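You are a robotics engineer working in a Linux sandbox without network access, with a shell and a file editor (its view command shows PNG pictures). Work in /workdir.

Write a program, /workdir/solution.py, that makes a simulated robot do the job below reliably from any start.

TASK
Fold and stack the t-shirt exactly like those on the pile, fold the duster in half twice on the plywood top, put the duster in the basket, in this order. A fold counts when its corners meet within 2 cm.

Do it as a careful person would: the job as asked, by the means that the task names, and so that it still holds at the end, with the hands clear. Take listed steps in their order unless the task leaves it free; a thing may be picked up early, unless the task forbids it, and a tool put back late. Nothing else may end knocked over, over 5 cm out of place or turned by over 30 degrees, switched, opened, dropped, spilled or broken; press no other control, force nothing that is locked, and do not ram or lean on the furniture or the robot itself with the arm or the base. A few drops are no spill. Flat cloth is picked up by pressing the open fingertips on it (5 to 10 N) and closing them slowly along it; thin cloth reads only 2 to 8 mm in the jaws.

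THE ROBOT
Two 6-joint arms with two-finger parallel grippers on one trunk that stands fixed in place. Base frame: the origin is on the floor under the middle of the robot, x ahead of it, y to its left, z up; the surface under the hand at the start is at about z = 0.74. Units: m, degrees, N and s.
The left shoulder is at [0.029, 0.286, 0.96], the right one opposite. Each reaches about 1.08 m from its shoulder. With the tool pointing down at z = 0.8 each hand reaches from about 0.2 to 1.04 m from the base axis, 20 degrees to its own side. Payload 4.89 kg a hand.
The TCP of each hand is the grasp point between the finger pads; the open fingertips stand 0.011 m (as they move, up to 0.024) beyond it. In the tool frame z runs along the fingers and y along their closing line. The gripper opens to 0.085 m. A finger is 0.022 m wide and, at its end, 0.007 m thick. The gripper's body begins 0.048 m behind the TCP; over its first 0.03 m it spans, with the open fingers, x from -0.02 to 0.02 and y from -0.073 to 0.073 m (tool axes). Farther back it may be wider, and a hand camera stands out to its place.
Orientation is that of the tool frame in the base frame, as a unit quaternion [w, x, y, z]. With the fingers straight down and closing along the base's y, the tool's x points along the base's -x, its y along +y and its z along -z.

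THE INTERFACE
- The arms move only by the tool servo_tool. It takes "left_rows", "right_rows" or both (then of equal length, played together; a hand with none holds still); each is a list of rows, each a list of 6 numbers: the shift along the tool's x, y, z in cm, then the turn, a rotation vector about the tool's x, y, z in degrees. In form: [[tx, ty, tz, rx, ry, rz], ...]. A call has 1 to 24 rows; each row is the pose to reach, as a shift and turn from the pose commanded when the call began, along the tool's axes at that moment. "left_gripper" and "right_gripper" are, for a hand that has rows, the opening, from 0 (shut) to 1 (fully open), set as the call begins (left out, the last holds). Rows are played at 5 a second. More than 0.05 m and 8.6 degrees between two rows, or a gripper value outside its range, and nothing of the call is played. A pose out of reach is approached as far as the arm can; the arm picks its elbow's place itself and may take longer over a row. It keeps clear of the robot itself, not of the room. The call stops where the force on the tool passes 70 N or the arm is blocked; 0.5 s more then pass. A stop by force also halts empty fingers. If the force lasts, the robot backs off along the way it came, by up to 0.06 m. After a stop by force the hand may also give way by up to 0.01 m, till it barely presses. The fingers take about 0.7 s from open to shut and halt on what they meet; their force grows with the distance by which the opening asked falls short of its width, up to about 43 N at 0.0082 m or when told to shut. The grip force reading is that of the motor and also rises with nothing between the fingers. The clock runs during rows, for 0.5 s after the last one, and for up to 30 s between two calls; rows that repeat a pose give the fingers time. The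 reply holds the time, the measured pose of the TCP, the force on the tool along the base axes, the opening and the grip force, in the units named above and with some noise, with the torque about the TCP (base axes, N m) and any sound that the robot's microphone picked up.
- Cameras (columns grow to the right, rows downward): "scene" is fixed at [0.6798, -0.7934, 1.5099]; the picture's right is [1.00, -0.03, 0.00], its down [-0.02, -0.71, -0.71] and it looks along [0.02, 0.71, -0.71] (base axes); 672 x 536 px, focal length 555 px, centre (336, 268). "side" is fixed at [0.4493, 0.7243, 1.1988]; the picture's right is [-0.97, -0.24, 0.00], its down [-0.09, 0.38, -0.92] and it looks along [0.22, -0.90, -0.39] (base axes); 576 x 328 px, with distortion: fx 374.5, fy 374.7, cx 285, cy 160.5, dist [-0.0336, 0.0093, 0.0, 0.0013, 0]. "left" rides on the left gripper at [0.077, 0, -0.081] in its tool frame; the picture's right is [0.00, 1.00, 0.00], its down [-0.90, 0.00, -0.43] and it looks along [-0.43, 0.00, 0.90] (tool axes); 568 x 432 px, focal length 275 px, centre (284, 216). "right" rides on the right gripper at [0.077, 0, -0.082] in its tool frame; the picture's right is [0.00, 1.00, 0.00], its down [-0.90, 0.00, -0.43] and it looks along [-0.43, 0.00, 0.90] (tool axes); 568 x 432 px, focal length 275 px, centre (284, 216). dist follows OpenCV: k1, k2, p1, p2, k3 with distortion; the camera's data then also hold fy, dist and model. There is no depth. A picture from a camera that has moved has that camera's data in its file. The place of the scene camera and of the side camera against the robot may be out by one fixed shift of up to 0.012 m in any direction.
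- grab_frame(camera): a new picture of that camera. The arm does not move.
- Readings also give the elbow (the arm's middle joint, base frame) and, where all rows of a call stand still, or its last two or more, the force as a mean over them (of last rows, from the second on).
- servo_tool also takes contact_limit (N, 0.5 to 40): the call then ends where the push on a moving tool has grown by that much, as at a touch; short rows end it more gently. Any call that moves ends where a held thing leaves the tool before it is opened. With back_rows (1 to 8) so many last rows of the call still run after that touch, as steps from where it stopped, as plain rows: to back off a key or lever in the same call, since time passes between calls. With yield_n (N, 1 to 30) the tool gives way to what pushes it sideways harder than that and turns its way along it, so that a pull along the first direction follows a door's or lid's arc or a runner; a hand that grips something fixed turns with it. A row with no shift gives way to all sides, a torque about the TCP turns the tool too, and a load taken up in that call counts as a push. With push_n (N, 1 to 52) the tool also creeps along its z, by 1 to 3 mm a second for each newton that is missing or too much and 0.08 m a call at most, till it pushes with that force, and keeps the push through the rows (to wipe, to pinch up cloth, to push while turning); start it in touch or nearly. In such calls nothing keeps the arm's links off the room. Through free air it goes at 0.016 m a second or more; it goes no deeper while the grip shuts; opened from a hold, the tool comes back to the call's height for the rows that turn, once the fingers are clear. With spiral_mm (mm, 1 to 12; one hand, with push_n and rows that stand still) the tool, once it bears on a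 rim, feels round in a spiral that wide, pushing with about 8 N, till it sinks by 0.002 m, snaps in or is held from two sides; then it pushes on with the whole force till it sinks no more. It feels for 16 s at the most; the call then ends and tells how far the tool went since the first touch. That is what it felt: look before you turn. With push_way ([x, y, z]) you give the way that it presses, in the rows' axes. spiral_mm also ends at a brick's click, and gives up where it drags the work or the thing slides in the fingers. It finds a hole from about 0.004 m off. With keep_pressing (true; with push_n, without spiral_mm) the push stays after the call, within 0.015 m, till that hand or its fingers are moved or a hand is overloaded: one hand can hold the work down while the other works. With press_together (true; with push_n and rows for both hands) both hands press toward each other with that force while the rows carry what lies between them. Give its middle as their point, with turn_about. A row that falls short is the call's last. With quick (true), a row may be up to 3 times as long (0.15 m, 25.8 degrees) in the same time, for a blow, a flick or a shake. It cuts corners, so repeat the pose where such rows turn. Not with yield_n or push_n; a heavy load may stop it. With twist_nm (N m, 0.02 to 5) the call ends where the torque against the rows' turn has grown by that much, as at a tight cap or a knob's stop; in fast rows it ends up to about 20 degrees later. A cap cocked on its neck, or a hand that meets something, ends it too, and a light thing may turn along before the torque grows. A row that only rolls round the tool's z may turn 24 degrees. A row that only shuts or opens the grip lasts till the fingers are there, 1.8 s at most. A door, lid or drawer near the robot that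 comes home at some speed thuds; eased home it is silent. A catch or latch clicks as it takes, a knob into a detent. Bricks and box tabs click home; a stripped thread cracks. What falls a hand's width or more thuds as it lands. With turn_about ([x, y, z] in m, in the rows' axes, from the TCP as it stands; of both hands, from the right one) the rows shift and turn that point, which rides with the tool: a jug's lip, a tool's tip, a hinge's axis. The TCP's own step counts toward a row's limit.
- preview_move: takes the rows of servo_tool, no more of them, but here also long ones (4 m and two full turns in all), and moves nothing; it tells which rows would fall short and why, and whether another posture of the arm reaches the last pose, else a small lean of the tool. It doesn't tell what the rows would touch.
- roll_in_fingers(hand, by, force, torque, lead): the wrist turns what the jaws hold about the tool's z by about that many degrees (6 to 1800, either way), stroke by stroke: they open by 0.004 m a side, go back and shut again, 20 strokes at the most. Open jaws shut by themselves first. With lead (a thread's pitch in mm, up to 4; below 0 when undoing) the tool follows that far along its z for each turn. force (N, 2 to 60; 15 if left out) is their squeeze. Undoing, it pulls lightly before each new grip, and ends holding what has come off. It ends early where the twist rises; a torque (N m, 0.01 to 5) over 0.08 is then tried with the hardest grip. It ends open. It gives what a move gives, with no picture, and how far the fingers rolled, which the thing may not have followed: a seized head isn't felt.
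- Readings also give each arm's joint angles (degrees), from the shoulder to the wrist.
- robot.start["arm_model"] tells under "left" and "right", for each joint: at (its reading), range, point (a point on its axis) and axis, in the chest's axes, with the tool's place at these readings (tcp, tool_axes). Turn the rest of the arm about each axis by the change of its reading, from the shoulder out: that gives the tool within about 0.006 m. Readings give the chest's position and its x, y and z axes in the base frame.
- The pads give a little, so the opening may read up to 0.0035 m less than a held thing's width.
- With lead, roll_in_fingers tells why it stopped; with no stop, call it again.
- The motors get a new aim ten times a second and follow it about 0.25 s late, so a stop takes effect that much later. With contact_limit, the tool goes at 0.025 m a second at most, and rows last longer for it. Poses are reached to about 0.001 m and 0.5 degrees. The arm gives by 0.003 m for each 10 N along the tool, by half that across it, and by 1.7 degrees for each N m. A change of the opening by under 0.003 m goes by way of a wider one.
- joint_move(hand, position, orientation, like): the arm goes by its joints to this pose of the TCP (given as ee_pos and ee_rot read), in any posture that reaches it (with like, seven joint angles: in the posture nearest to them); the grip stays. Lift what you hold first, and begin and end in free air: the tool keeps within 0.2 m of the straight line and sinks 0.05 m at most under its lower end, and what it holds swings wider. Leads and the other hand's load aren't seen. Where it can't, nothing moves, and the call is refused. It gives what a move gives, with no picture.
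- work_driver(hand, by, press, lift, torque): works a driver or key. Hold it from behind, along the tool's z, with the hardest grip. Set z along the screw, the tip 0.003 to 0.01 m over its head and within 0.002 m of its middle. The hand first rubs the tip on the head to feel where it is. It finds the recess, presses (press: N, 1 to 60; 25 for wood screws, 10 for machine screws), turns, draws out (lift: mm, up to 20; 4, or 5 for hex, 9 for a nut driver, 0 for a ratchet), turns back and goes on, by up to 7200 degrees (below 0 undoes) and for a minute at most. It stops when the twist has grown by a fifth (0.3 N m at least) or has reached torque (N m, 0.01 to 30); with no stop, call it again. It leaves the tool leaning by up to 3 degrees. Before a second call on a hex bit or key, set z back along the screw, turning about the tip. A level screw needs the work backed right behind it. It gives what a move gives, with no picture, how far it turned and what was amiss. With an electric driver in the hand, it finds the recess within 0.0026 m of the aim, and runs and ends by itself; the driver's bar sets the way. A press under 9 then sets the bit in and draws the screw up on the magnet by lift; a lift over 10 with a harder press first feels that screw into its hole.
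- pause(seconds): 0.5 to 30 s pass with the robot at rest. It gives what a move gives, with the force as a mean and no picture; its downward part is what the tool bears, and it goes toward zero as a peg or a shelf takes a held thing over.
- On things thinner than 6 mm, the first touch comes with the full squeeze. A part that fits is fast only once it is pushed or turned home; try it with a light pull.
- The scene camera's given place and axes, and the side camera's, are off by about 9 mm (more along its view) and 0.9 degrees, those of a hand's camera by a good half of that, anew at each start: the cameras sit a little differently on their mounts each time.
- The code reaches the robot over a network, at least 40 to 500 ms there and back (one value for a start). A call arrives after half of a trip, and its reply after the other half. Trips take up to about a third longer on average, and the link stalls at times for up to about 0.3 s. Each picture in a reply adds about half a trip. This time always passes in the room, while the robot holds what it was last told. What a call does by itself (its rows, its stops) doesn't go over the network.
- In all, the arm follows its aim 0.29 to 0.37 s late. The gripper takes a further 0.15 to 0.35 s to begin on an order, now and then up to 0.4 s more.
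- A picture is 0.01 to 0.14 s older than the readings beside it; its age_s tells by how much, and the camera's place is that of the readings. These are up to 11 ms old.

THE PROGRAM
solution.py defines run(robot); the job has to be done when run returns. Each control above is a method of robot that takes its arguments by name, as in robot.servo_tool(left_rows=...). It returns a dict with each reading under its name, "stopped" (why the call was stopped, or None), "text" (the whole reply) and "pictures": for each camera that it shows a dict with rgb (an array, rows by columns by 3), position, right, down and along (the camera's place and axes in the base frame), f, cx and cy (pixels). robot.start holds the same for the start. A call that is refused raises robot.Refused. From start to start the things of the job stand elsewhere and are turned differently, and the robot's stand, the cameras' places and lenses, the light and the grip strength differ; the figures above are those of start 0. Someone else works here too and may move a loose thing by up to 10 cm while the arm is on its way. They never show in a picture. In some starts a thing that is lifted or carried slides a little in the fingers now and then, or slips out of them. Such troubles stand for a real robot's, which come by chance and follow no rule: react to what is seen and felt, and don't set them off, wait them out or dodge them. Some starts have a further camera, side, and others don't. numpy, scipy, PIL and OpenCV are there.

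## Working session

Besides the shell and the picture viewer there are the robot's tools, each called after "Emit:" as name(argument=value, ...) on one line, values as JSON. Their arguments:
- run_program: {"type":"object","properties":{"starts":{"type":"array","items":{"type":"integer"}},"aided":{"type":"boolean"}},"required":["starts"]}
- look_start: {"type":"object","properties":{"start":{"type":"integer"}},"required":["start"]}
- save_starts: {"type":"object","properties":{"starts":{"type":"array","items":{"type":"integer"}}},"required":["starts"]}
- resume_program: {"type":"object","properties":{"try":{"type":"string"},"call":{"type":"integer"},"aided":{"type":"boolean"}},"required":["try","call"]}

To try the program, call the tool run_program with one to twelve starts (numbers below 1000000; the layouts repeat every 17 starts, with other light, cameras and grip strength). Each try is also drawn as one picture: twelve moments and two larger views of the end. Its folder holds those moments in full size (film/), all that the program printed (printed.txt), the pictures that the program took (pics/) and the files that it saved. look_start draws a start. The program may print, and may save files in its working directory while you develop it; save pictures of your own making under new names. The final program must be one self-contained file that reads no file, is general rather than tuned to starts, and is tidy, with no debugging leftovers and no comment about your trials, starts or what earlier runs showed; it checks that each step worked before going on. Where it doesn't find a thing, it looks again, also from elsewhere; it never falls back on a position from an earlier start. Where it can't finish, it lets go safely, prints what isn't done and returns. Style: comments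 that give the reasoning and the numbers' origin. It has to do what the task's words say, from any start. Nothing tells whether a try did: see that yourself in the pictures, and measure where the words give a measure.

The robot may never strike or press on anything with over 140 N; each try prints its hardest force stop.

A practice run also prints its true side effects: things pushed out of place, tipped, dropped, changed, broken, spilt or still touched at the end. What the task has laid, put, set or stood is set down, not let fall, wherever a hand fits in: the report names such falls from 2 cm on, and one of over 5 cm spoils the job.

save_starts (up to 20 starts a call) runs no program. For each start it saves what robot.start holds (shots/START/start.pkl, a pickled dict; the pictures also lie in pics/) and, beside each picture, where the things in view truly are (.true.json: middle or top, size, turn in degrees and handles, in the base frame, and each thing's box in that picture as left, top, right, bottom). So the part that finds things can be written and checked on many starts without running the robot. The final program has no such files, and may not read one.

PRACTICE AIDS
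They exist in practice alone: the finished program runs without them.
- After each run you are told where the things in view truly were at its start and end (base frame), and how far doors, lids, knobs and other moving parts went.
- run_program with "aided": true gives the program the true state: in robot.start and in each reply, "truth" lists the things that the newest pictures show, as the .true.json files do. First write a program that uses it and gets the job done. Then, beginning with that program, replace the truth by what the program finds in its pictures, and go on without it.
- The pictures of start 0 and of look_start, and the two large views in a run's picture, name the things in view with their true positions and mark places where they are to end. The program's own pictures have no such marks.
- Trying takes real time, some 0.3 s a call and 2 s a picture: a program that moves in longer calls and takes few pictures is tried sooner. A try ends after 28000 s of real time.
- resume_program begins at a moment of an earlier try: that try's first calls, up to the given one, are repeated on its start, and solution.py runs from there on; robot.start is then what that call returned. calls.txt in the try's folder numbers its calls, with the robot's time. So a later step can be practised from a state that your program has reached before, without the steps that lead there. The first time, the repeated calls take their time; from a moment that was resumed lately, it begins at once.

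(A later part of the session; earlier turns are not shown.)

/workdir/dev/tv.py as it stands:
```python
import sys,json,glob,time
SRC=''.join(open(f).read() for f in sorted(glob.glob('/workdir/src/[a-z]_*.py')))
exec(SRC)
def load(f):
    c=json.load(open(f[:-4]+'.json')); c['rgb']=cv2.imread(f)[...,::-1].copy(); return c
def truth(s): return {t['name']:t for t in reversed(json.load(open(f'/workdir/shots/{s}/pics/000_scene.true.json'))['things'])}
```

View /workdir/runs/041_start856/film.png

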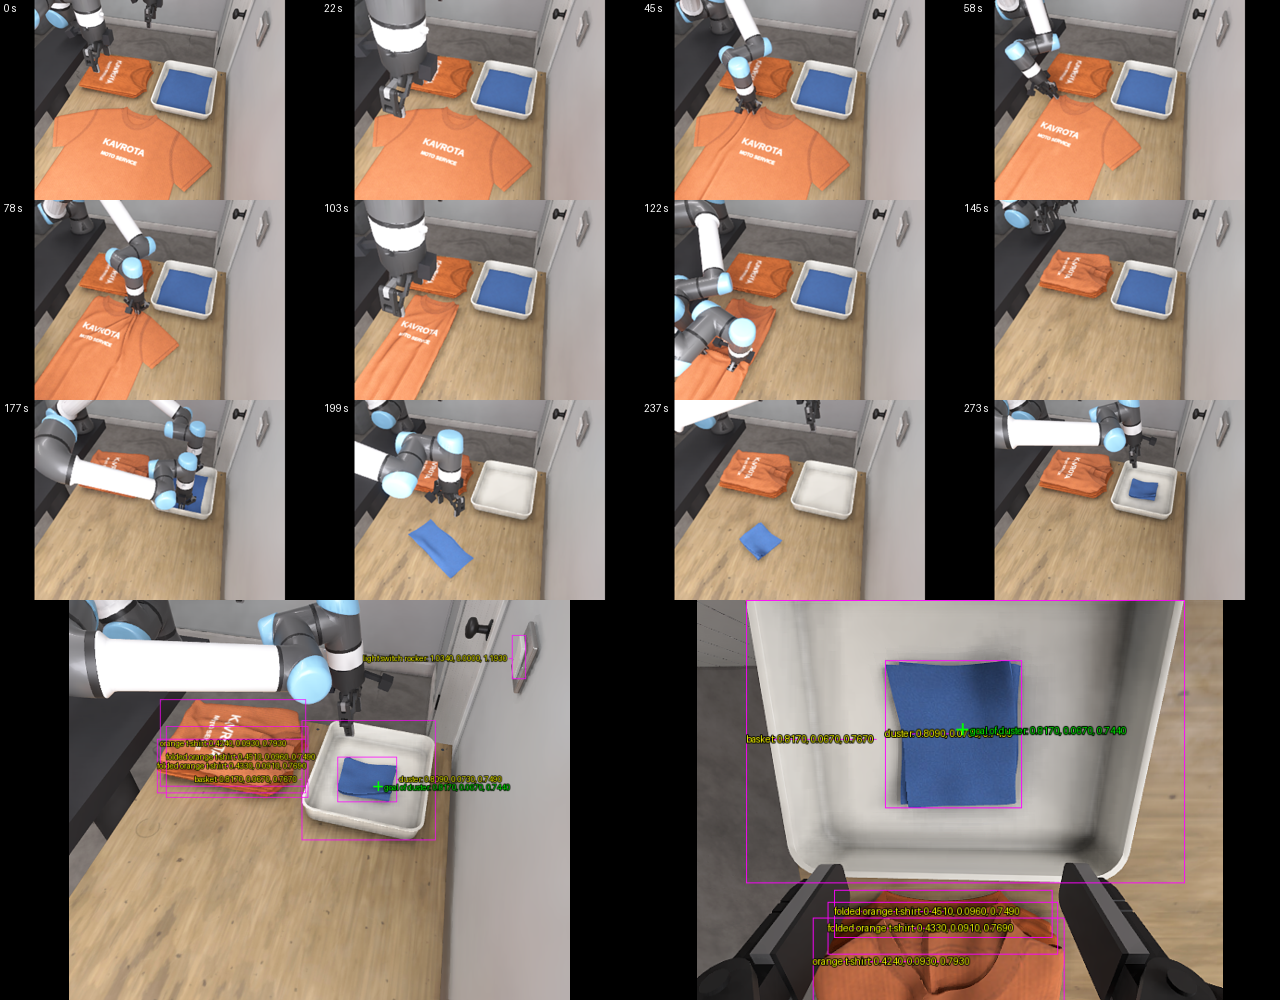

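View /workdir/tmp/m.png

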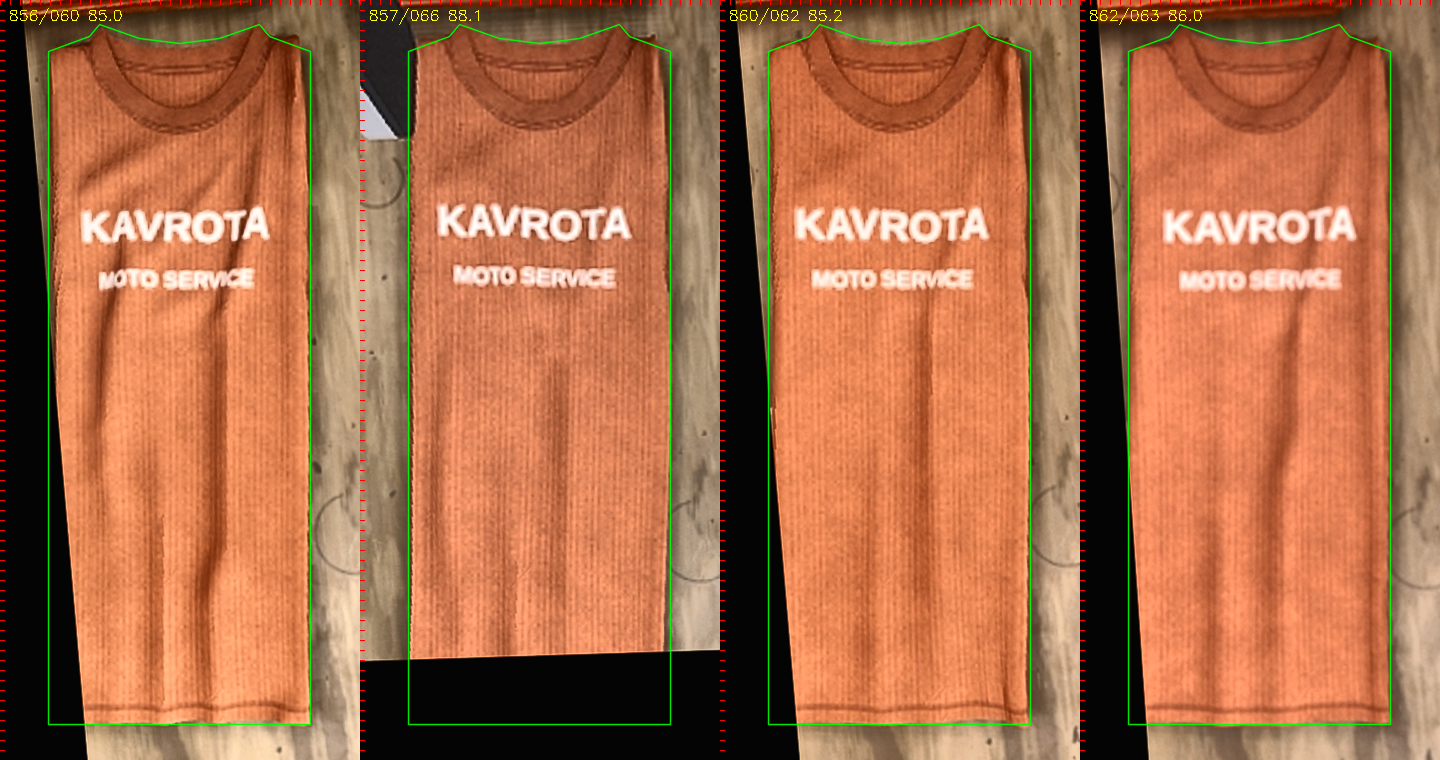

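```bash
cd /workdir; cat src/a_head.py src/c_view.py src/d_find.py src/e_eye.py
```

```text
"""Fold and stack the t-shirt like those on the pile, fold the duster twice, put it in the basket.

Every fold is made the same way: both hands pinch the cloth on the line where the crease is to be,
lift that line until the part to be folded hangs, and lay the cloth down again with that part
underneath. The fingers thus only ever hold creases, and the corners fall together by themselves.
The shirt lies print up and those on the pile are folded to the back, so it is never turned over.

Units are metres, degrees and newtons, in the robot's base frame. Heights are above the table.
"""
from collections import namedtuple
from contextlib import suppress
from functools import partial

import cv2
import numpy as np
from scipy.optimize import least_squares
from scipy.spatial import cKDTree
from scipy.spatial.transform import Rotation

HANDS = ("left", "right")
TABLE = 0.74    # z of the plywood top; each pinch feels for the cloth, so "about" is enough
PLYWOOD = np.array([(0.24, 1.02), (-1.1, 0.27)])    # x and y of its part within the arms' reach


class Unfinished(Exception):
    """The job can't be taken further; the message says why."""


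def unit(angle):
    return np.array([np.cos(np.radians(angle)), np.sin(np.radians(angle))])


def heading(vector):
    return np.degrees(np.arctan2(vector[1], vector[0]))


def wrap(angle, period=360):
    return (angle + period / 2) % period - period / 2


def on_plywood(points):
    return np.all((points > PLYWOOD[:, 0]) & (points < PLYWOOD[:, 1]), axis=-1)


class Frame:
    """Axes on the table: u runs from the origin in the direction of angle, v to its left."""

    def __init__(self, origin, angle):
        self.origin, self.angle = np.array(origin, float), angle
        self.u, self.v = unit(angle), unit(angle + 90)

    def point(self, u, v=0.0):
        return self.origin + u * self.u + v * self.v

    def shifted(self, u, v=0.0, turn=0.0):
        return Frame(self.point(u, v), self.angle + turn)

    def toward(self, other, share):
        return Frame(self.origin + share * (other.origin - self.origin),
                     self.angle + share * (other.angle - self.angle))

    def local(self, points):
        return (np.asarray(points) - self.origin) @ np.array([self.u, self.v]).T

    def world(self, points):
        return self.origin + np.asarray(points) @ np.array([self.u, self.v])


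# ---------------------------------------------------------------------------------------- pictures

RED, GREEN, BLUE = range(3)


class View:
    """A hand camera's picture, with the error of the camera's mount taken out.

    The mount's error is a shift (m) and a turn (radians) along the camera's own axes.
    """

    def __init__(self, picture, mount=np.zeros(6)):
        self.picture = picture
        self.rgb = cv2.GaussianBlur(np.asarray(picture["rgb"], np.float32), (0, 0), 0.7)
        # In glare the red of shirt and plywood runs into the top of the scale. Their green and
        # blue then tell what it would be: the rule is fitted to well-lit pictures of both.
        red, green, blue = np.moveaxis(self.rgb, -1, 0)
        guess = 0.78 * green * (green / (blue + 1)) ** 1.85
        self.rgb[..., RED] = np.where(red > 248, np.maximum(red, guess), red)
        axes = np.array([picture["right"], picture["down"], picture["along"]])
        self.place = np.array(picture["position"]) + mount[:3] @ axes
        self.axes = Rotation.from_rotvec(mount[3:]).as_matrix() @ axes
        self.focal = picture["f"]
        self.centre = np.array([picture["cx"], picture["cy"]]) - 0.5    # to pixel indices

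    def pixels(self, points, height):
        points = np.asarray(points, float)
        rays = (points - self.place[:2]) @ self.axes[:, :2].T
        rays += (TABLE + height - self.place[2]) * self.axes[:, 2]
        return self.centre + self.focal * rays[..., :2] / np.maximum(rays[..., 2:], 1e-3)

    def ground(self, pixels, height):
        slopes = (np.asarray(pixels, float) - self.centre) / self.focal
        rays = slopes @ self.axes[:2] + self.axes[2]
        drop = np.minimum(rays[..., 2:], -1e-3)
        return self.place[:2] + rays[..., :2] * (TABLE + height - self.place[2]) / drop

    def shows(self, pixels):
        """Which pixels are in the picture and clear of the hand's own open fingers.

        The fingertips come up to a slope of 0.14 below the axis and leave a gap of 0.3 to either
        side; the palm begins at 0.63. Each figure is cut by 0.06 for the mount's play.
        """
        x, y = np.moveaxis((pixels - self.centre) / self.focal, -1, 0)
        inside = np.all(np.abs(pixels - self.centre) < self.centre - 3, axis=-1)
        return inside & ((y < 0.08) | (np.abs(x) < 0.24) & (y < 0.57))

    def tint(self, channel, against):
        """How far one colour channel outweighs another, from -1 to 1, whatever the brightness."""
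        one, other = self.rgb[..., channel], self.rgb[..., against]
        return (one - other) / (one + other + 8)

    def on_table(self, image, points, height):
        """The image's values at these points, and which of the points the view shows."""
        pixels = self.pixels(points, height)
        return sample(image.astype(np.float32), pixels), self.shows(pixels)


def sample(image, pixels):
    columns, rows = np.moveaxis(np.atleast_2d(pixels).astype(np.float32), -1, 0)
    return cv2.remap(image, np.atleast_2d(columns), np.atleast_2d(rows), cv2.INTER_LINEAR,
                     borderMode=cv2.BORDER_REPLICATE).reshape(pixels.shape[:-1] + image.shape[2:])


def grid(xs, ys, step):
    return np.stack(np.meshgrid(np.arange(*xs, step), np.arange(*ys, step), indexing="ij"), -1)


def find_mount(pictures, area):
    """The mount's error that makes pictures of one flat area, taken from several poses, agree.

    The cameras sit some 5 mm and 0.5 degrees off. A crease that is 5 mm off parts the corners by
    10 mm, half of what is allowed, so the error is worth measuring.
    """
    points = grid(*area, 0.003)
    mount = np.zeros(6)
    play = np.r_[[0.005] * 3, [np.radians(0.5)] * 3]
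    for blur in (0.009, 0.003):    # first wide enough to bridge the error, then sharp
        views = [View(picture, mount) for picture in pictures]
        details = []
        for view in views:
            sigma = blur * view.focal / (view.place[2] - TABLE)
            layers = np.dstack([np.log(view.rgb[..., GREEN] + 8), 4 * view.tint(RED, GREEN)])
            details.append(cv2.GaussianBlur(layers, (0, 0), sigma)
                           - cv2.GaussianBlur(layers, (0, 0), 2 * sigma))
        margin = np.ones((int(3 * blur / 0.003) * 2 + 1,) * 2, np.uint8)
        seen = np.array([cv2.erode(view.shows(view.pixels(points, 0.002)).astype(np.uint8), margin)
                         for view in views], bool)
        strength = np.max([np.abs(sample(detail, view.pixels(points, 0.002))).sum(-1) * mask
                           for view, detail, mask in zip(views, details, seen)], axis=0)
        strength[seen.sum(0) < 2] = 0
        chosen = np.argsort(strength, axis=None)[-6000:]    # the edges, the print and the knots
        spots, weights = points.reshape(-1, 2)[chosen], seen.reshape(len(views), -1, 1)[:, chosen]

        def disagreement(trial):
            values = np.array([sample(detail, View(picture, trial * play).pixels(spots, 0.002))
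                               for picture, detail in zip(pictures, details)])
            mean = (values * weights).sum(0) / np.maximum(weights.sum(0), 1)
            return np.r_[((values - mean) * weights).ravel() / 0.01, trial]

        def slopes(trial):    # remap rounds to 1/32 pixel, so the differences need long steps
            return np.array([(disagreement(trial + step) - disagreement(trial - step)) / 0.2
                             for step in 0.1 * np.eye(6)]).T

        mount = play * least_squares(disagreement, mount / play, slopes, loss="soft_l1",
                                     max_nfev=12, xtol=1e-3).x
    return mount


# ------------------------------------------------------------------------------------------ shapes
# All measured in the pictures. A shirt's frame has u from the hem toward the collar, and its
# origin in the middle of the crease that halves it.

PILE_SIDE = 0.143    # the shirts on the pile are twice this wide
SIDE = 0.131         # the side creases, which open out by 0.015 toward the ends when it hangs
CREASE = 0.335       # from the hem; this brings the hem's corners under the ends of the shoulders
PILE_TOP = 0.04      # two folded shirts
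RIM = 0.055          # the basket's height
BASKET_FLOOR = 0.004
NECK = [(0.688, 0.09), (0.70, 0.08), (0.686, 0.04), (0.681, 0.0)]
OPEN_SIDE = [(0, 0.248), (0.415, 0.249), (0.399, 0.297), (0.532, 0.381), (0.645, 0.211)] + NECK
FOLDED_SIDE = [(0, SIDE), (0.673, SIDE)] + NECK
PILED_SIDE = [(CREASE, PILE_SIDE), (0.669, PILE_SIDE)] + NECK


def shirt_shape(left, right):
    return np.vstack([left, np.multiply(right, [1, -1])[-2::-1]]) - [CREASE, 0]


def rectangle(length, width):
    return np.array([(-1, -1), (1, -1), (1, 1), (-1, 1)]) * [length / 2, width / 2]


FLAT_SHIRT = shirt_shape(OPEN_SIDE, OPEN_SIDE)
STRIP = shirt_shape(FOLDED_SIDE, FOLDED_SIDE)
FOLDED_SHIRT = shirt_shape(PILED_SIDE, PILED_SIDE)
BASKET = rectangle(0.29, 0.33)


def rims_of(view, mask, height):
    """The rims of the mask's patches, largest first, as points on the plane at that height.

    Each comes with whether the view shows all of it. Patches under 400 pixels are noise.
    """
    fine = cv2.resize(mask.astype(np.float32), None, fx=2, fy=2).round().astype(np.uint8)
    rims = cv2.findContours(fine, cv2.RETR_EXTERNAL, cv2.CHAIN_APPROX_NONE)[0]
    rims = [rim[::2, 0] / 2 - 0.25 for rim in sorted(rims, key=cv2.contourArea, reverse=True)
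            if cv2.contourArea(rim) > 4 * 400]
    return [(view.ground(rim[view.shows(rim)], height), view.shows(rim).all()) for rim in rims]


def distance_to(polygon, points):
    """How far each point is from the polygon's rim."""
    spans = np.roll(polygon, -1, axis=0) - polygon
    offsets = points[..., None, :] - polygon
    share = np.clip((offsets * spans).sum(-1) / np.maximum((spans ** 2).sum(-1), 1e-9), 0, 1)
    return np.linalg.norm(offsets - share[..., None] * spans, axis=-1).min(-1)


def widest_notch(rim):
    """How wide the rim's widest notch is. Wavy edges are hollow by only 0.05 of their span."""
    tips = np.sort(cv2.convexHull(rim.astype(np.float32), returnPoints=False).ravel())
    widest = 0.0
    for start, end in zip(tips, np.r_[tips[1:], tips[0] + len(rim)]):
        hollow = np.take(rim, range(start, end + 1), axis=0, mode="wrap")
        span = np.linalg.norm(hollow[-1] - hollow[0])
        if distance_to(hollow[[0, -1]], hollow).max() > 0.15 * span:
            widest = max(widest, span)
    return widest


def along(polygon, step=0.005):
    return np.vstack([np.linspace(start, end, int(np.linalg.norm(end - start) / step) + 1, False)
                      for start, end in zip(polygon, np.roll(polygon, -1, axis=0))])


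def search(view, mask, shape, height, angles):
    """The frame, to 1 cm, in which the mask most fills the shape and least borders on it."""
    step = 0.01
    cells = int(np.linalg.norm(shape, axis=1).max() / step) + 5
    points = grid(*np.add(PLYWOOD, [-cells * step, cells * step]), step)
    values, shown = view.on_table(mask, points, height)
    votes = (2 * values - 1) * (shown & on_plywood(points))
    best = -np.inf
    for angle in angles:
        stamp = np.zeros((2 * cells + 1,) * 2, np.float32)
        corners = Frame((0, 0), angle).world(shape)[:, ::-1] / step + cells
        cv2.fillPoly(stamp, [np.round(16 * corners).astype(np.int32)], 1, shift=4)
        stamp = 2 * stamp - cv2.dilate(stamp, np.ones((7, 7), np.uint8))
        scores = cv2.matchTemplate(votes, stamp, cv2.TM_CCORR)
        if scores.max() > best:
            best = scores.max()
            row, column = np.unravel_index(scores.argmax(), scores.shape)
            frame = Frame(points[row + cells, column + cells], angle)
    return frame


def refine(frame, shape, edges):
    """Shift and turn the frame till the shape lies on the edge points near it."""
    for band in (0.04, 0.02):
        near = edges[distance_to(shape, frame.local(edges)) < band]
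        if len(near) < 20:
            break

        def misses(trial):    # the angle is scaled to move the rim about as much as the shifts do
            return distance_to(shape, Frame(trial[:2], 100 * trial[2]).local(near))

        fit = least_squares(misses, np.r_[frame.origin, frame.angle / 100], loss="cauchy",
                            f_scale=band / 4).x
        frame = Frame(fit[:2], 100 * fit[2])
    return frame


def corner_frame(rim, angle):
    """A four-cornered cloth's frame, with u near the given angle, and its corners in that frame.

    Folded along v, a cloth that is a little skew misses by its length times the error in the one
    pair of edges and by its width times that in the other. So each pair counts by its square.
    """
    angle += wrap(cv2.minAreaRect(rim.astype(np.float32))[2] - angle, 90)
    corners = rim[np.argmax(Frame((0, 0), angle).local(rim) @ rectangle(2, 2).T, axis=0)]
    spans = rectangle(1, 1).T @ corners
    errors = wrap(np.array([heading(spans[0]), heading(spans[1]) - 90]) - angle)
    frame = Frame(corners.mean(0), angle + np.average(errors, weights=(spans ** 2).sum(1)))
    return frame, frame.local(corners)


# ----------------------------------------------------------------------------------------- looking
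# All measuring is done with the right hand's camera, whose error can be found by moving it.
# A viewpoint is the point on the table that it looks at, its distance and the hand's yaw.

PARKED = pose((0.42, 0.33), 0.33)    # the left hand waits beside the table, out of the picture
OVER_TABLE = [((0.58, -0.45), 0.6, 0), ((0.58, -0.45), 0.6, 90), ((0.5, -0.3), 0.62, -90)]
OVER_PILE = [((0.44, 0.06), 0.55, 90), ((0.5, -0.02), 0.6, 0), ((0.5, 0.0), 0.6, 180)]
OVER_BASKET = [((0.82, 0.07), 0.5, 180), ((0.78, 0.0), 0.6, 90), ((0.76, -0.02), 0.6, 0)]


class Sighting:
    """A thing as one view shows it: its frame, its shape in that frame, and its rim's points."""

    def __init__(self, view, colour, height, frame, shape, edges):
        self.view, self.colour, self.height = view, colour, height
        self.frame, self.shape, self.edges = frame, shape, edges
        self.outline, self.size = frame.world(shape), np.ptp(shape, axis=0)
        self.confirmed = False    # whether a second look has shown it in the same place

    def offset(self, other):
        return np.abs(self.outline - other.outline).max()

    def corner_gap(self):
        """How far apart the corners of a folded duster lie; u points away from its crease.

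        The rim shows whichever layer sticks out. Layers that are turned against each other widen
        its far end by the gap, and a crease that is off the middle lengthens it by half the gap.
        Where both corners stick out, there is a notch from the one to the other.
        """
        (length, width), rim = self.size, self.frame.local(self.edges)
        crease = np.median(rim[(rim[:, 0] < 0) & (np.abs(rim[:, 1]) < 0.35 * width), 0])
        corners = rim[np.argmax(rim @ [[1, 1], [1, -1]], axis=0), 0]
        far_end = rim[rim[:, 0] > corners.min() - 0.02, 1]
        return max(widest_notch(rim), np.hypot(2 * max(0, corners.max() - crease - length),
                                               np.ptp(far_end) - width - 0.002))

    def covers(self, points, margin):
        outline = self.outline.astype(np.float32)
        depths = [cv2.pointPolygonTest(outline, point, True)
                  for point in points.reshape(-1, 2).tolist()]
        return np.reshape(depths, points.shape[:-1]) > -margin


class Eye:
    """Finds the things with the right hand's camera."""

    def __init__(self, robot, arms):
        self.robot, self.arms = robot, arms
        self.mount = self.orange_level = self.wood_blueness = None

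    def picture(self):
        return self.robot.grab_frame(camera="right")["pictures"]["right"]

    def picture_from(self, point, distance, yaw):
        """The camera sits 0.077 beside the fingers and 0.105 behind their tips. The middle of what
        they leave free of its picture is 10 degrees off their line. That ray is aimed at the point,
        from as nearly above as the arm reaches."""
        cos, sin = unit(10)
        tips_to_point = [0.077 - distance * sin, 0, distance * cos - 0.105]
        for extra in range(30):
            spot = pose(point, 0, yaw, extra * self.arms.outward("right", point) - 10 * unit(yaw))
            spot[:3] -= tool_at(spot)[1].apply(tips_to_point)
            if self.arms.reaches("right", spot):
                break
        self.arms.go({"left": PARKED, "right": spot}, opening=WIDEST, step=0.045, rest=2)
        return self.picture()

    def calibrate(self):
        """Measure how the camera sits on the hand and how it sees the colours."""
        point, far, _ = OVER_TABLE[0]
        area = ((0.27, 1.0), (-1.05, -0.2))    # clear of the pile and the basket, which stand up
        for _ in range(3):
            pictures = [self.picture_from(point, *stance) for stance in
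                        ((far, 0), (0.33, -90), (0.42, 0), (0.33, 90), (0.56, 90), (far, 0))]
            first, last = View(pictures[0]), View(pictures[-1])
            self.learn_colours(last, area)
            if not self.differ(first, last, self.orange, 0, grid(*area, 0.004)):
                self.mount = find_mount(pictures[1:], area)
                return
        raise Unfinished("the things on the table don't keep still")

    def learn_colours(self, view, area):
        """A colour cast shifts all tints alike, so they are told against the plywood's. The area is
        about half plywood and half shirt, which is redder by 0.18."""
        points = grid(*area, 0.005)
        redness, shown = view.on_table(view.tint(RED, GREEN), points, 0)
        blueness, _ = view.on_table(view.tint(BLUE, RED), points, 0)
        redness, blueness = redness[shown], blueness[shown]
        wood = redness <= np.mean(np.percentile(redness, [15, 85]))
        self.orange_level = 0.6 * np.median(redness[wood]) + 0.4 * np.median(redness[~wood])
        self.wood_blueness = np.median(blueness[wood])

    def orange(self, view):
        return view.tint(RED, GREEN) > self.orange_level

    def pale(self, view):
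        return view.tint(BLUE, RED) > self.wood_blueness + 0.07    # the basket has 0.17 more

    def blue(self, view):
        return view.tint(BLUE, RED) > self.wood_blueness + 0.36    # the duster has 0.55 more

    @staticmethod
    def lit(view):
        brightness = view.rgb.max(-1)    # the other hand, which may be in the way, is black
        return brightness > 0.55 * np.median(brightness)

    @staticmethod
    def is_wide(patch):
        """Whether these points of a 0.004 grid make up a band wider than 0.012."""
        return cv2.erode(patch.astype(np.uint8), np.ones((4, 4), np.uint8)).sum() > 25

    def differ(self, before, now, colour, height, points, among=True):
        """Whether the colour has come or gone."""
        was, shown_before = before.on_table(colour(before), points, height)
        has, shown_now = now.on_table(colour(now), points, height)
        clear = now.on_table(self.lit(now), points, height)[0] > 0.5
        return self.is_wide((np.abs(was - has) > 0.5) & shown_before & shown_now & clear & among)

    def glance(self):
        """The view from where the camera is, and a grid on the table under it."""
        view = View(self.picture(), self.mount)
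        return view, grid(*np.add.outer(view.place[:2], [-0.3, 0.3]), 0.004)

    def has_moved(self, cloth):
        """Whether the cloth lies elsewhere now, as far as the camera sees from where it is.

        Creases stand up to 0.012 high, and seem shifted by as much in a view that slants by 45
        degrees. What is seen at a flatter angle is left out.
        """
        now, points = self.glance()
        steep = np.linalg.norm(points - now.place[:2], axis=-1) < now.place[2] - TABLE
        return self.differ(cloth.view, now, cloth.colour, cloth.height, points,
                           steep & cloth.covers(points, 0.035))

    def has_gone(self, basket):
        """Whether plywood shows where the basket stood; what the hands carry may hide some."""
        now, points = self.glance()
        bare, shown = now.on_table(self.lit(now) & ~self.pale(now), points, basket.height)
        return self.is_wide((bare > 0.5) & shown & basket.covers(points, -0.01))

    def views(self, viewpoints):
        return (View(self.picture_from(*viewpoint), self.mount) for viewpoint in viewpoints)

    def find(self, shape, colour, height, angles, viewpoints, slack, share=0.9, beside=None):
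        """The thing of that shape, or None. That share of its outline, as far as it is in view and
        not on the thing beside it, must have an edge within the slack."""
        for view in self.views(viewpoints):
            mask = colour(view)
            edges = np.vstack([rim for rim, _ in rims_of(view, mask, height)] + [np.zeros((0, 2))])
            if beside:
                edges = edges[~beside.covers(edges, 0.02)]
            if len(edges) < 100:
                continue
            frame = refine(search(view, mask, shape, height, angles), shape, edges)
            outline = frame.world(along(shape))
            usable = view.shows(view.pixels(outline, height))
            if beside:
                usable &= ~beside.covers(outline, 0.025)
            gaps = cKDTree(edges).query(outline[usable])[0]
            if usable.mean() > 0.55 and np.mean(gaps < slack) > share:
                return Sighting(view, colour, height, frame, shape, edges)
        return None

    def find_duster(self, angle, viewpoints, slack, size=None):
        """The duster, with u near the given angle, if it lies as a rectangle of that size."""
        height = 0.007    # in the basket, or folded on the plywood
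        for view in self.views(viewpoints):
            rims = [rim for rim, whole in rims_of(view, self.blue(view), height)
                    if whole and on_plywood(rim.mean(0))]
            if rims:
                frame, corners = corner_frame(rims[0], angle)
                shape = rectangle(*(2 * np.abs(corners).mean(0) if size is None else size))
                duster = Sighting(view, self.blue, height, frame, shape, rims[0])
                if distance_to(duster.outline, duster.edges).max() < slack:
                    return duster
        return None
```

Emit:
run_program(starts=[853,854,863,866])

```text
start 853: the program ran to its end; ended at 299 s after 132 calls; force stops 0; side effects: none; picture: runs/042_start853/film.png
truly, at the start (base frame, m): orange t-shirt middle [0.595, -0.475, 0.742]; duster middle [0.792, 0.105, 0.745]; wash basket top [0.792, 0.103, 0.744], turned -91.0 degrees; folded orange t-shirt middle [0.434, 0.091, 0.769], turned -89.0 degrees; folded orange t-shirt middle [0.451, 0.096, 0.749], turned -91.0 degrees
truly, at the end (base frame, m): orange t-shirt middle [0.424, 0.089, 0.791]; duster middle [0.787, 0.1, 0.749]; wash basket top [0.793, 0.103, 0.744], turned -91.0 degrees; basket middle [0.793, 0.103, 0.767], turned -91.0 degrees; folded orange t-shirt middle [0.433, 0.091, 0.769], turned -89.0 degrees; folded orange t-shirt middle [0.451, 0.096, 0.749], turned -91.0 degrees; light switch rocker middle [1.034, 0.0, 1.193], turned to 7.0 degrees (shut -7.0, open 7.0)
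truly, parts that move: light switch rocker turns from -7 (shut) to 7 (open) degrees: 7 at the start, 7 to 7 on the way, 7 at the end
Done: fold and stack the t-shirt
Done: fold the duster twice
Done: put the duster in the basket

start 854: the program ran to its end; ended at 320 s after 129 calls; force stops 0; side effects: none; picture: runs/042_start854/film.png
truly, at the start (base frame, m): orange t-shirt middle [0.592, -0.475, 0.742]; duster middle [0.818, 0.065, 0.745]; plywood top top [0.63, -0.675, 0.74], turned -90.0 degrees; wash basket top [0.819, 0.064, 0.744], turned -87.0 degrees; folded orange t-shirt middle [0.433, 0.091, 0.769], turned -89.0 degrees; folded orange t-shirt middle [0.451, 0.096, 0.749], turned -91.0 degrees; basket middle [0.819, 0.064, 0.767], turned -87.0 degrees
truly, at the end (base frame, m): orange t-shirt middle [0.426, 0.09, 0.791]; duster middle [0.811, 0.067, 0.749]; wash basket top [0.819, 0.064, 0.744], turned -87.0 degrees; basket middle [0.819, 0.064, 0.767], turned -87.0 degrees; folded orange t-shirt middle [0.433, 0.091, 0.769], turned -89.0 degrees; folded orange t-shirt middle [0.451, 0.096, 0.749], turned -91.0 degrees
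Done: fold and stack the t-shirt
Done: fold the duster twice
Done: put the duster in the basket

start 863: the program ran to its end; ended at 303 s after 115 calls; force stops 0; side effects: none; picture: runs/042_start863/film.png
truly, at the start (base frame, m): orange t-shirt middle [0.593, -0.445, 0.742]; duster middle [0.804, 0.083, 0.745]; plywood top top [0.63, -0.675, 0.74], turned -90.0 degrees; wash basket top [0.805, 0.082, 0.744], turned -89.0 degrees; folded orange t-shirt middle [0.434, 0.091, 0.769], turned -89.0 degrees; folded orange t-shirt middle [0.451, 0.096, 0.749], turned -91.0 degrees
truly, at the end (base frame, m): orange t-shirt middle [0.425, 0.09, 0.791]; duster middle [0.798, 0.079, 0.749]; plywood top top [0.63, -0.675, 0.74], turned -90.0 degrees; wash basket top [0.805, 0.082, 0.744], turned -89.0 degrees; basket middle [0.805, 0.082, 0.767], turned -89.0 degrees; folded orange t-shirt middle [0.433, 0.091, 0.769], turned -89.0 degrees; folded orange t-shirt middle [0.451, 0.096, 0.749], turned -91.0 degrees; light switch rocker middle [1.034, 0.0, 1.193], turned to 7.0 degrees (shut -7.0, open 7.0)
truly, parts that move: light switch rocker turns from -7 (shut) to 7 (open) degrees: 7 at the start, 7 to 7 on the way, 7 at the end
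Done: fold and stack the t-shirt
Done: fold the duster twice
Done: put the duster in the basket

start 866: the program ran to its end; ended at 320 s after 128 calls; force stops 0; side effects: none; picture: runs/042_start866/film.png
truly, at the start (base frame, m): orange t-shirt middle [0.597, -0.475, 0.742]; duster middle [0.784, 0.098, 0.745]; plywood top top [0.63, -0.675, 0.74], turned -90.0 degrees; wash basket top [0.785, 0.097, 0.744], turned -90.0 degrees; folded orange t-shirt middle [0.434, 0.091, 0.769], turned -89.0 degrees; folded orange t-shirt middle [0.451, 0.096, 0.749], turned -91.0 degrees; basket middle [0.785, 0.097, 0.767], turned -90.0 degrees
truly, at the end (base frame, m): orange t-shirt middle [0.426, 0.091, 0.792]; duster middle [0.78, 0.093, 0.749]; plywood top top [0.63, -0.675, 0.74], turned -90.0 degrees; wash basket top [0.785, 0.097, 0.744], turned -90.0 degrees; basket middle [0.785, 0.097, 0.767], turned -90.0 degrees; folded orange t-shirt middle [0.433, 0.091, 0.769], turned -89.0 degrees; folded orange t-shirt middle [0.451, 0.096, 0.749], turned -91.0 degrees; light switch rocker middle [1.034, 0.0, 1.193], turned to 7.0 degrees (shut -7.0, open 7.0)
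truly, parts that move: light switch rocker turns from -7 (shut) to 7 (open) degrees: 7 at the start, 7 to 7 on the way, 7 at the end
Done: fold and stack the t-shirt
Done: fold the duster twice
Done: put the duster in the basket
```

```bash
cd /workdir; n=$(ls runs | tail -1 | cut -c1-3); echo $n; python3 dev/clean.py stack $n 2>&1 | tail; cp tmp/m.png tmp/m_stack.png; python3 dev/clean.py duster $n 2>&1 | tail; cp tmp/m.png tmp/m_duster.png
```

```text
042
042_start853 [-1.4, 0.4, 16.8, 11.6, 4.6, -7.6] 126: 4 | 143: 13 | 164: 16
042_start854 [-3.1, 1.7, 0.6, 3.5, 6.2, -10.8] 122: 0 | 140: 13 | 160: 15
042_start863 [-3.3, -4.2, 5.4, 1.3, -10.6, -9.2] 109: 4 | 127: 16 | 148: 17
042_start866 [4.4, -0.5, -1.8, 2.5, 3.1, -18.2] 122: 3 | 140: 16 | 161: 11
```

View /workdir/tmp/m_stack.png

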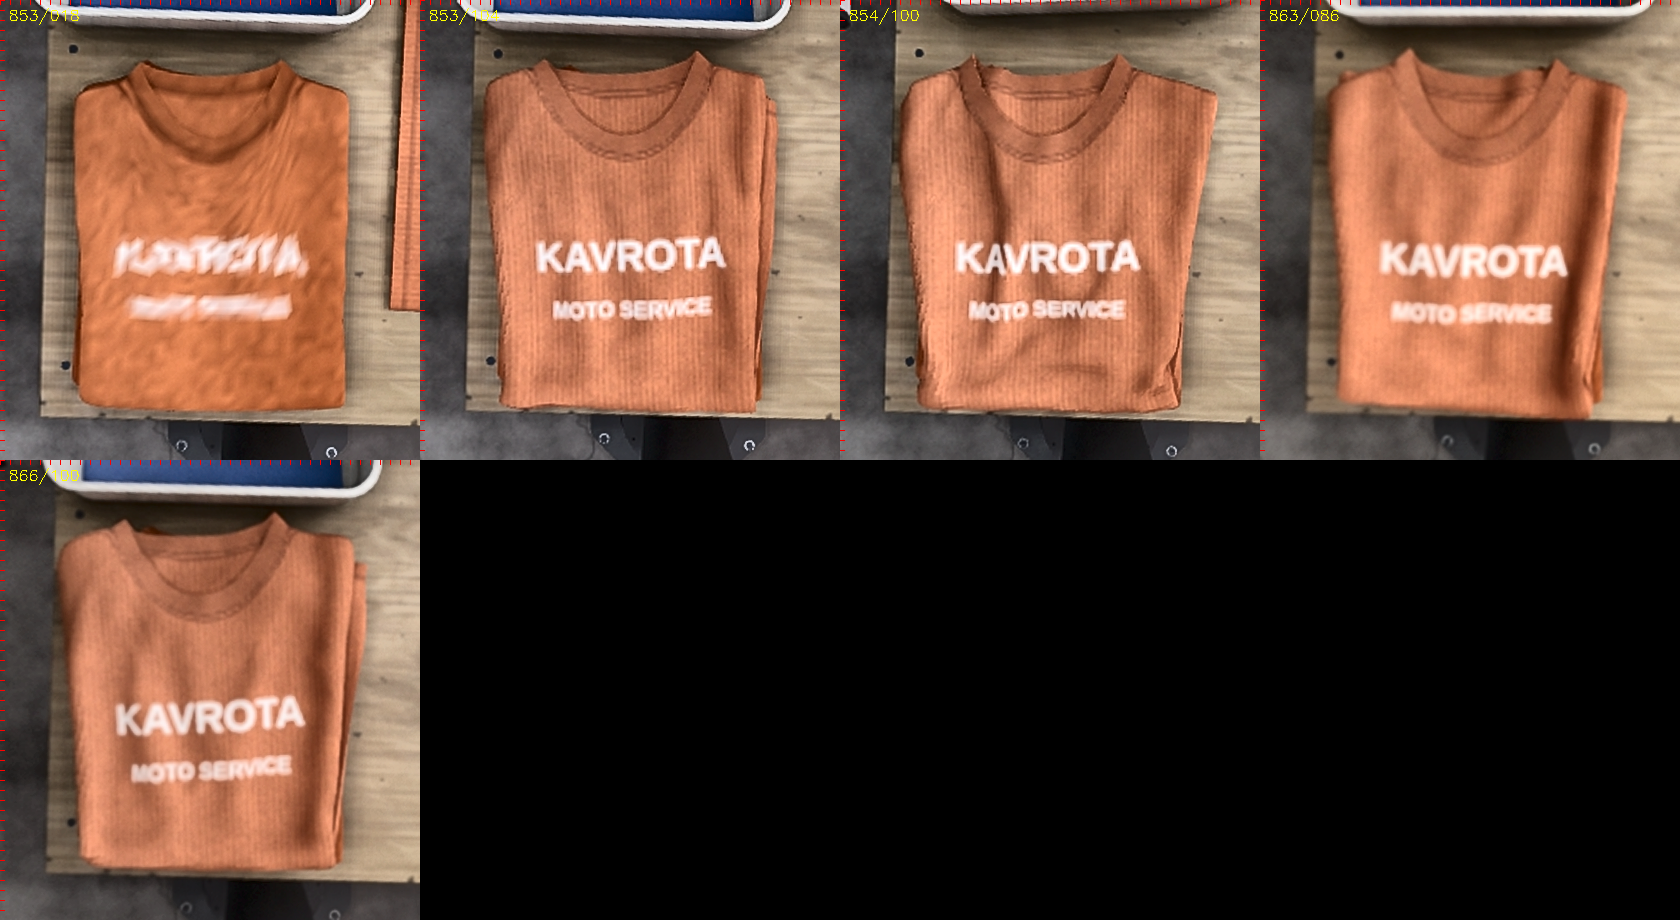

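View /workdir/tmp/m_duster.png

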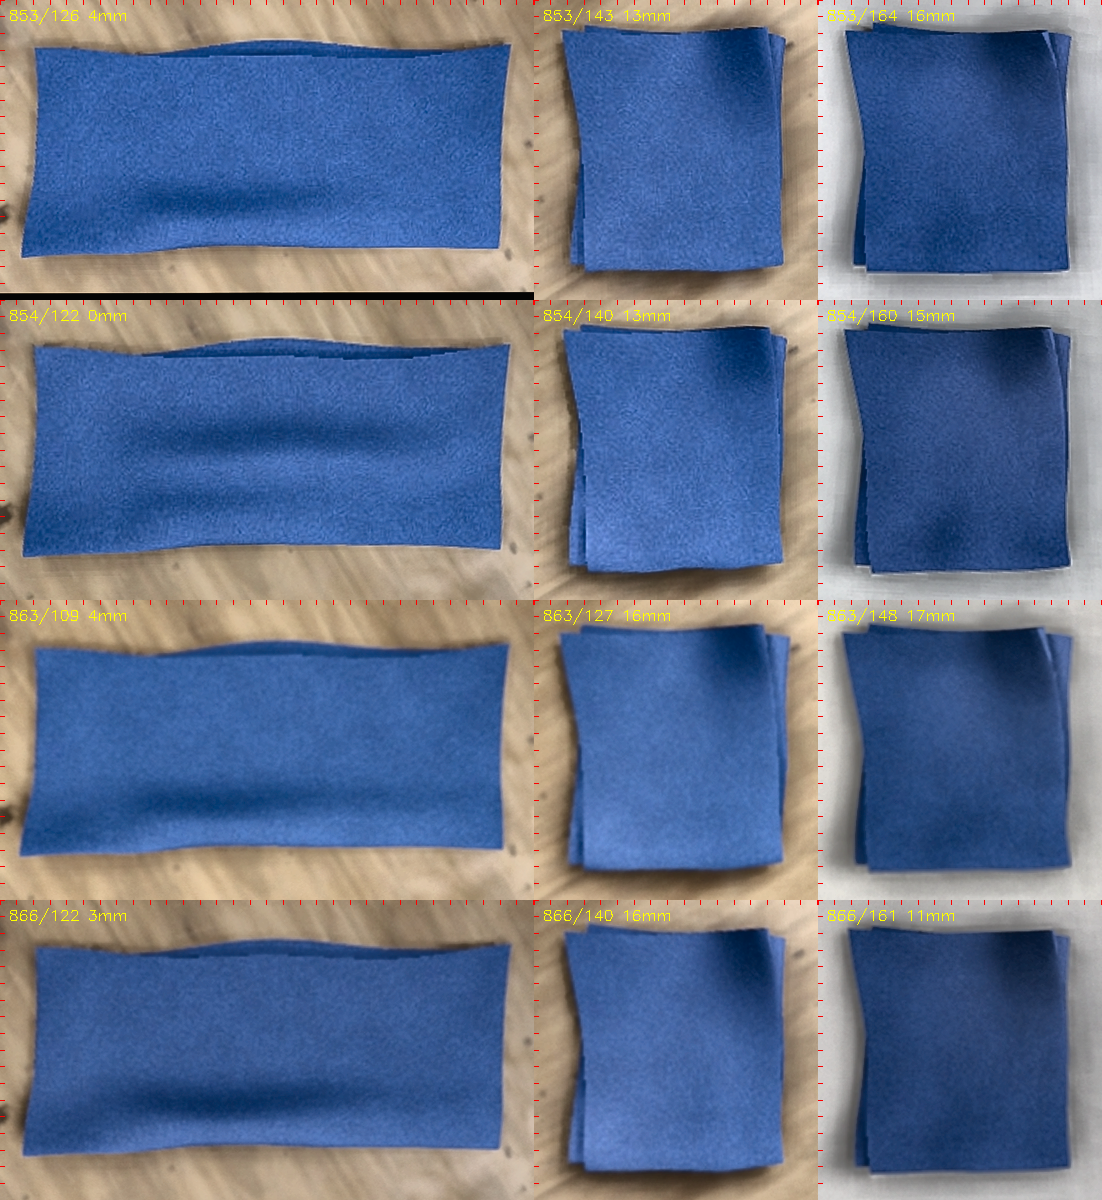

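```bash
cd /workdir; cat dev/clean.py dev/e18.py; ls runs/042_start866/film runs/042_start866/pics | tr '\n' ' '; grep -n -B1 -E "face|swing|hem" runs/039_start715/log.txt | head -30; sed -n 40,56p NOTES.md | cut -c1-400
```

```text
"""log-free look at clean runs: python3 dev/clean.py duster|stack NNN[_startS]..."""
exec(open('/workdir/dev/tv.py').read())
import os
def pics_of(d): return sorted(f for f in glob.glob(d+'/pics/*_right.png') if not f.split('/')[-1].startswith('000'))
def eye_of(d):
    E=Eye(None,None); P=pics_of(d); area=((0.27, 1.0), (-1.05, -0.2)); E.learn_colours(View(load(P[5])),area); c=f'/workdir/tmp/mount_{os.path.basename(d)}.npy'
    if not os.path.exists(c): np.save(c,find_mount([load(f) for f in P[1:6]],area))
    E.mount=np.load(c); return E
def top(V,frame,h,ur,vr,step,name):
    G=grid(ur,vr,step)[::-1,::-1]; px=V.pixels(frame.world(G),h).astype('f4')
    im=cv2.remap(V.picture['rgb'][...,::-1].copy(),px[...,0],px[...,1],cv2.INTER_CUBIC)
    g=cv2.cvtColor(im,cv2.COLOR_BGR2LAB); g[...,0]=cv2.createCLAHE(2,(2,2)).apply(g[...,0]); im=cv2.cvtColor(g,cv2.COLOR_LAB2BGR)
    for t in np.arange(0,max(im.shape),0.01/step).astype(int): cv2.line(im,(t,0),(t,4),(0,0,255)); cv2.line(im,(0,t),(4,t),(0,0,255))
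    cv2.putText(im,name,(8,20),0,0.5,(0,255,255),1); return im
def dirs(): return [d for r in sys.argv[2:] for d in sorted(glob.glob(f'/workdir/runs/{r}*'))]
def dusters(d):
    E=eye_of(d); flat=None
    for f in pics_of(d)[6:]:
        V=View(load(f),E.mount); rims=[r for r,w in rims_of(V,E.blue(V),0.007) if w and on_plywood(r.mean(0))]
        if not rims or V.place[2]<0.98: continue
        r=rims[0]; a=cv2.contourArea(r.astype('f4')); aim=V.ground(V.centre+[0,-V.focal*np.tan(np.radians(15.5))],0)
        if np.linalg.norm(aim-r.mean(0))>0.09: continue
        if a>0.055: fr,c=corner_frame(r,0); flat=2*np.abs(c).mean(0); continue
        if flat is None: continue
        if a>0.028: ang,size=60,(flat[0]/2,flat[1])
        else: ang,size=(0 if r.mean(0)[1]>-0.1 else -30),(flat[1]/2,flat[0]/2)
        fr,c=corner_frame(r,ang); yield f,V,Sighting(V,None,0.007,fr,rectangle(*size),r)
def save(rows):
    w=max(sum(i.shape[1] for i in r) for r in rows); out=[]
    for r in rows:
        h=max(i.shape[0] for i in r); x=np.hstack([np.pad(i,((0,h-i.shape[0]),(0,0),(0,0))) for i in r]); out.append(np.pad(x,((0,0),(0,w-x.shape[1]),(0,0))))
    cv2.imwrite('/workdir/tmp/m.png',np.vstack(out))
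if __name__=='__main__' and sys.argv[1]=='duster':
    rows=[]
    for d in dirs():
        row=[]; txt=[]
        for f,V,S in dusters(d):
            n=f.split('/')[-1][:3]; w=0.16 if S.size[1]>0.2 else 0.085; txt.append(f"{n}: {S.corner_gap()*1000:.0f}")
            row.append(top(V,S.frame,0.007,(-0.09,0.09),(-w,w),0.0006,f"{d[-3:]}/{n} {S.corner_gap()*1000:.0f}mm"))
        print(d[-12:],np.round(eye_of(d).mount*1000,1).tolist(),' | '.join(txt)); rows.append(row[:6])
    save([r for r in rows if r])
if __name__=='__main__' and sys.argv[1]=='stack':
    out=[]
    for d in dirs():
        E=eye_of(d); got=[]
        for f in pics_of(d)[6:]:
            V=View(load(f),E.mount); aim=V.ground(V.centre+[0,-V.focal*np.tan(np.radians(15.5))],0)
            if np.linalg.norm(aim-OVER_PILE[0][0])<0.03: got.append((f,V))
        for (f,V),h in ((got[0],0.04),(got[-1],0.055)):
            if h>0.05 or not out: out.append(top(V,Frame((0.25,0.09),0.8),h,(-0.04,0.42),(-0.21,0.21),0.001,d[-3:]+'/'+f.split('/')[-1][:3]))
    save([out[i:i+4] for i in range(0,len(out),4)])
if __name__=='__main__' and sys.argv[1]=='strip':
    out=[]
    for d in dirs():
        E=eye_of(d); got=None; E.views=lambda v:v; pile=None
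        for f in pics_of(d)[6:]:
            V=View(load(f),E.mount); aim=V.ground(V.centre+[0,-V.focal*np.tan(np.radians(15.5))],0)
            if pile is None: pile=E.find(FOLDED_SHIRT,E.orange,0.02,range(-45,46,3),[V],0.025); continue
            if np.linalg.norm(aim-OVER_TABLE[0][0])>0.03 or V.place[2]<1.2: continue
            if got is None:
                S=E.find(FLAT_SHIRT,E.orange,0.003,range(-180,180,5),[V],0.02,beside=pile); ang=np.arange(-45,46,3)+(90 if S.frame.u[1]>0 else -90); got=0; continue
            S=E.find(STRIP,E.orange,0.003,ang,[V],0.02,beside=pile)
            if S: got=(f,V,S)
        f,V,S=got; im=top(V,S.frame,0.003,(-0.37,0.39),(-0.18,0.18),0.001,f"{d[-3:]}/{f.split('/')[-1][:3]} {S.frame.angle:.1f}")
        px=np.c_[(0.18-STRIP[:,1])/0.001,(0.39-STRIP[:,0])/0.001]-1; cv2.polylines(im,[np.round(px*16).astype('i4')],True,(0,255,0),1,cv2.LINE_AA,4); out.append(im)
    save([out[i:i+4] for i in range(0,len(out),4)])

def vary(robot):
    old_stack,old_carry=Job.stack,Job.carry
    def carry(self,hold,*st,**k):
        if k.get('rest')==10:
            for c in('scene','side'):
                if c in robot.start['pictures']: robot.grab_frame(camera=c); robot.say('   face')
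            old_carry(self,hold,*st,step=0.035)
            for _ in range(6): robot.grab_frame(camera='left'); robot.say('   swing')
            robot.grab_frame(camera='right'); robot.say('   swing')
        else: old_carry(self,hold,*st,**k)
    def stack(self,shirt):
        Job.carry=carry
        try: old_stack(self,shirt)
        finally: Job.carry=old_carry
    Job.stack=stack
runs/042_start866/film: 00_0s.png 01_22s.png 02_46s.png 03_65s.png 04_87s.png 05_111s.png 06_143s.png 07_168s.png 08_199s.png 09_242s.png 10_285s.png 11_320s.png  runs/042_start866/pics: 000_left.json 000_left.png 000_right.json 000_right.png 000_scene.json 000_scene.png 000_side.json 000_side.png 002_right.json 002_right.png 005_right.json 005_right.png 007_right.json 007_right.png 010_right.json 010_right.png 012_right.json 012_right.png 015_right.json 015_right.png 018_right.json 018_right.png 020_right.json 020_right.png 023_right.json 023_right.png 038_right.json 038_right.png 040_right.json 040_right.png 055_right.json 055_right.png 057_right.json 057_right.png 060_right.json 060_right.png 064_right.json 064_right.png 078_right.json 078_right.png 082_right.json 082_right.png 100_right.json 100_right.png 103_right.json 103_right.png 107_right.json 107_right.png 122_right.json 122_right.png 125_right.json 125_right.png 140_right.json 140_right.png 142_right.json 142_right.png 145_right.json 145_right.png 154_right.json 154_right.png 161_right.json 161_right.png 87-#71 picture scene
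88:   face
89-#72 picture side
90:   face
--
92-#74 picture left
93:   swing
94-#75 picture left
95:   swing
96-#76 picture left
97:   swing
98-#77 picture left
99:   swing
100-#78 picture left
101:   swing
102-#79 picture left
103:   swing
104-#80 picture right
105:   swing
```

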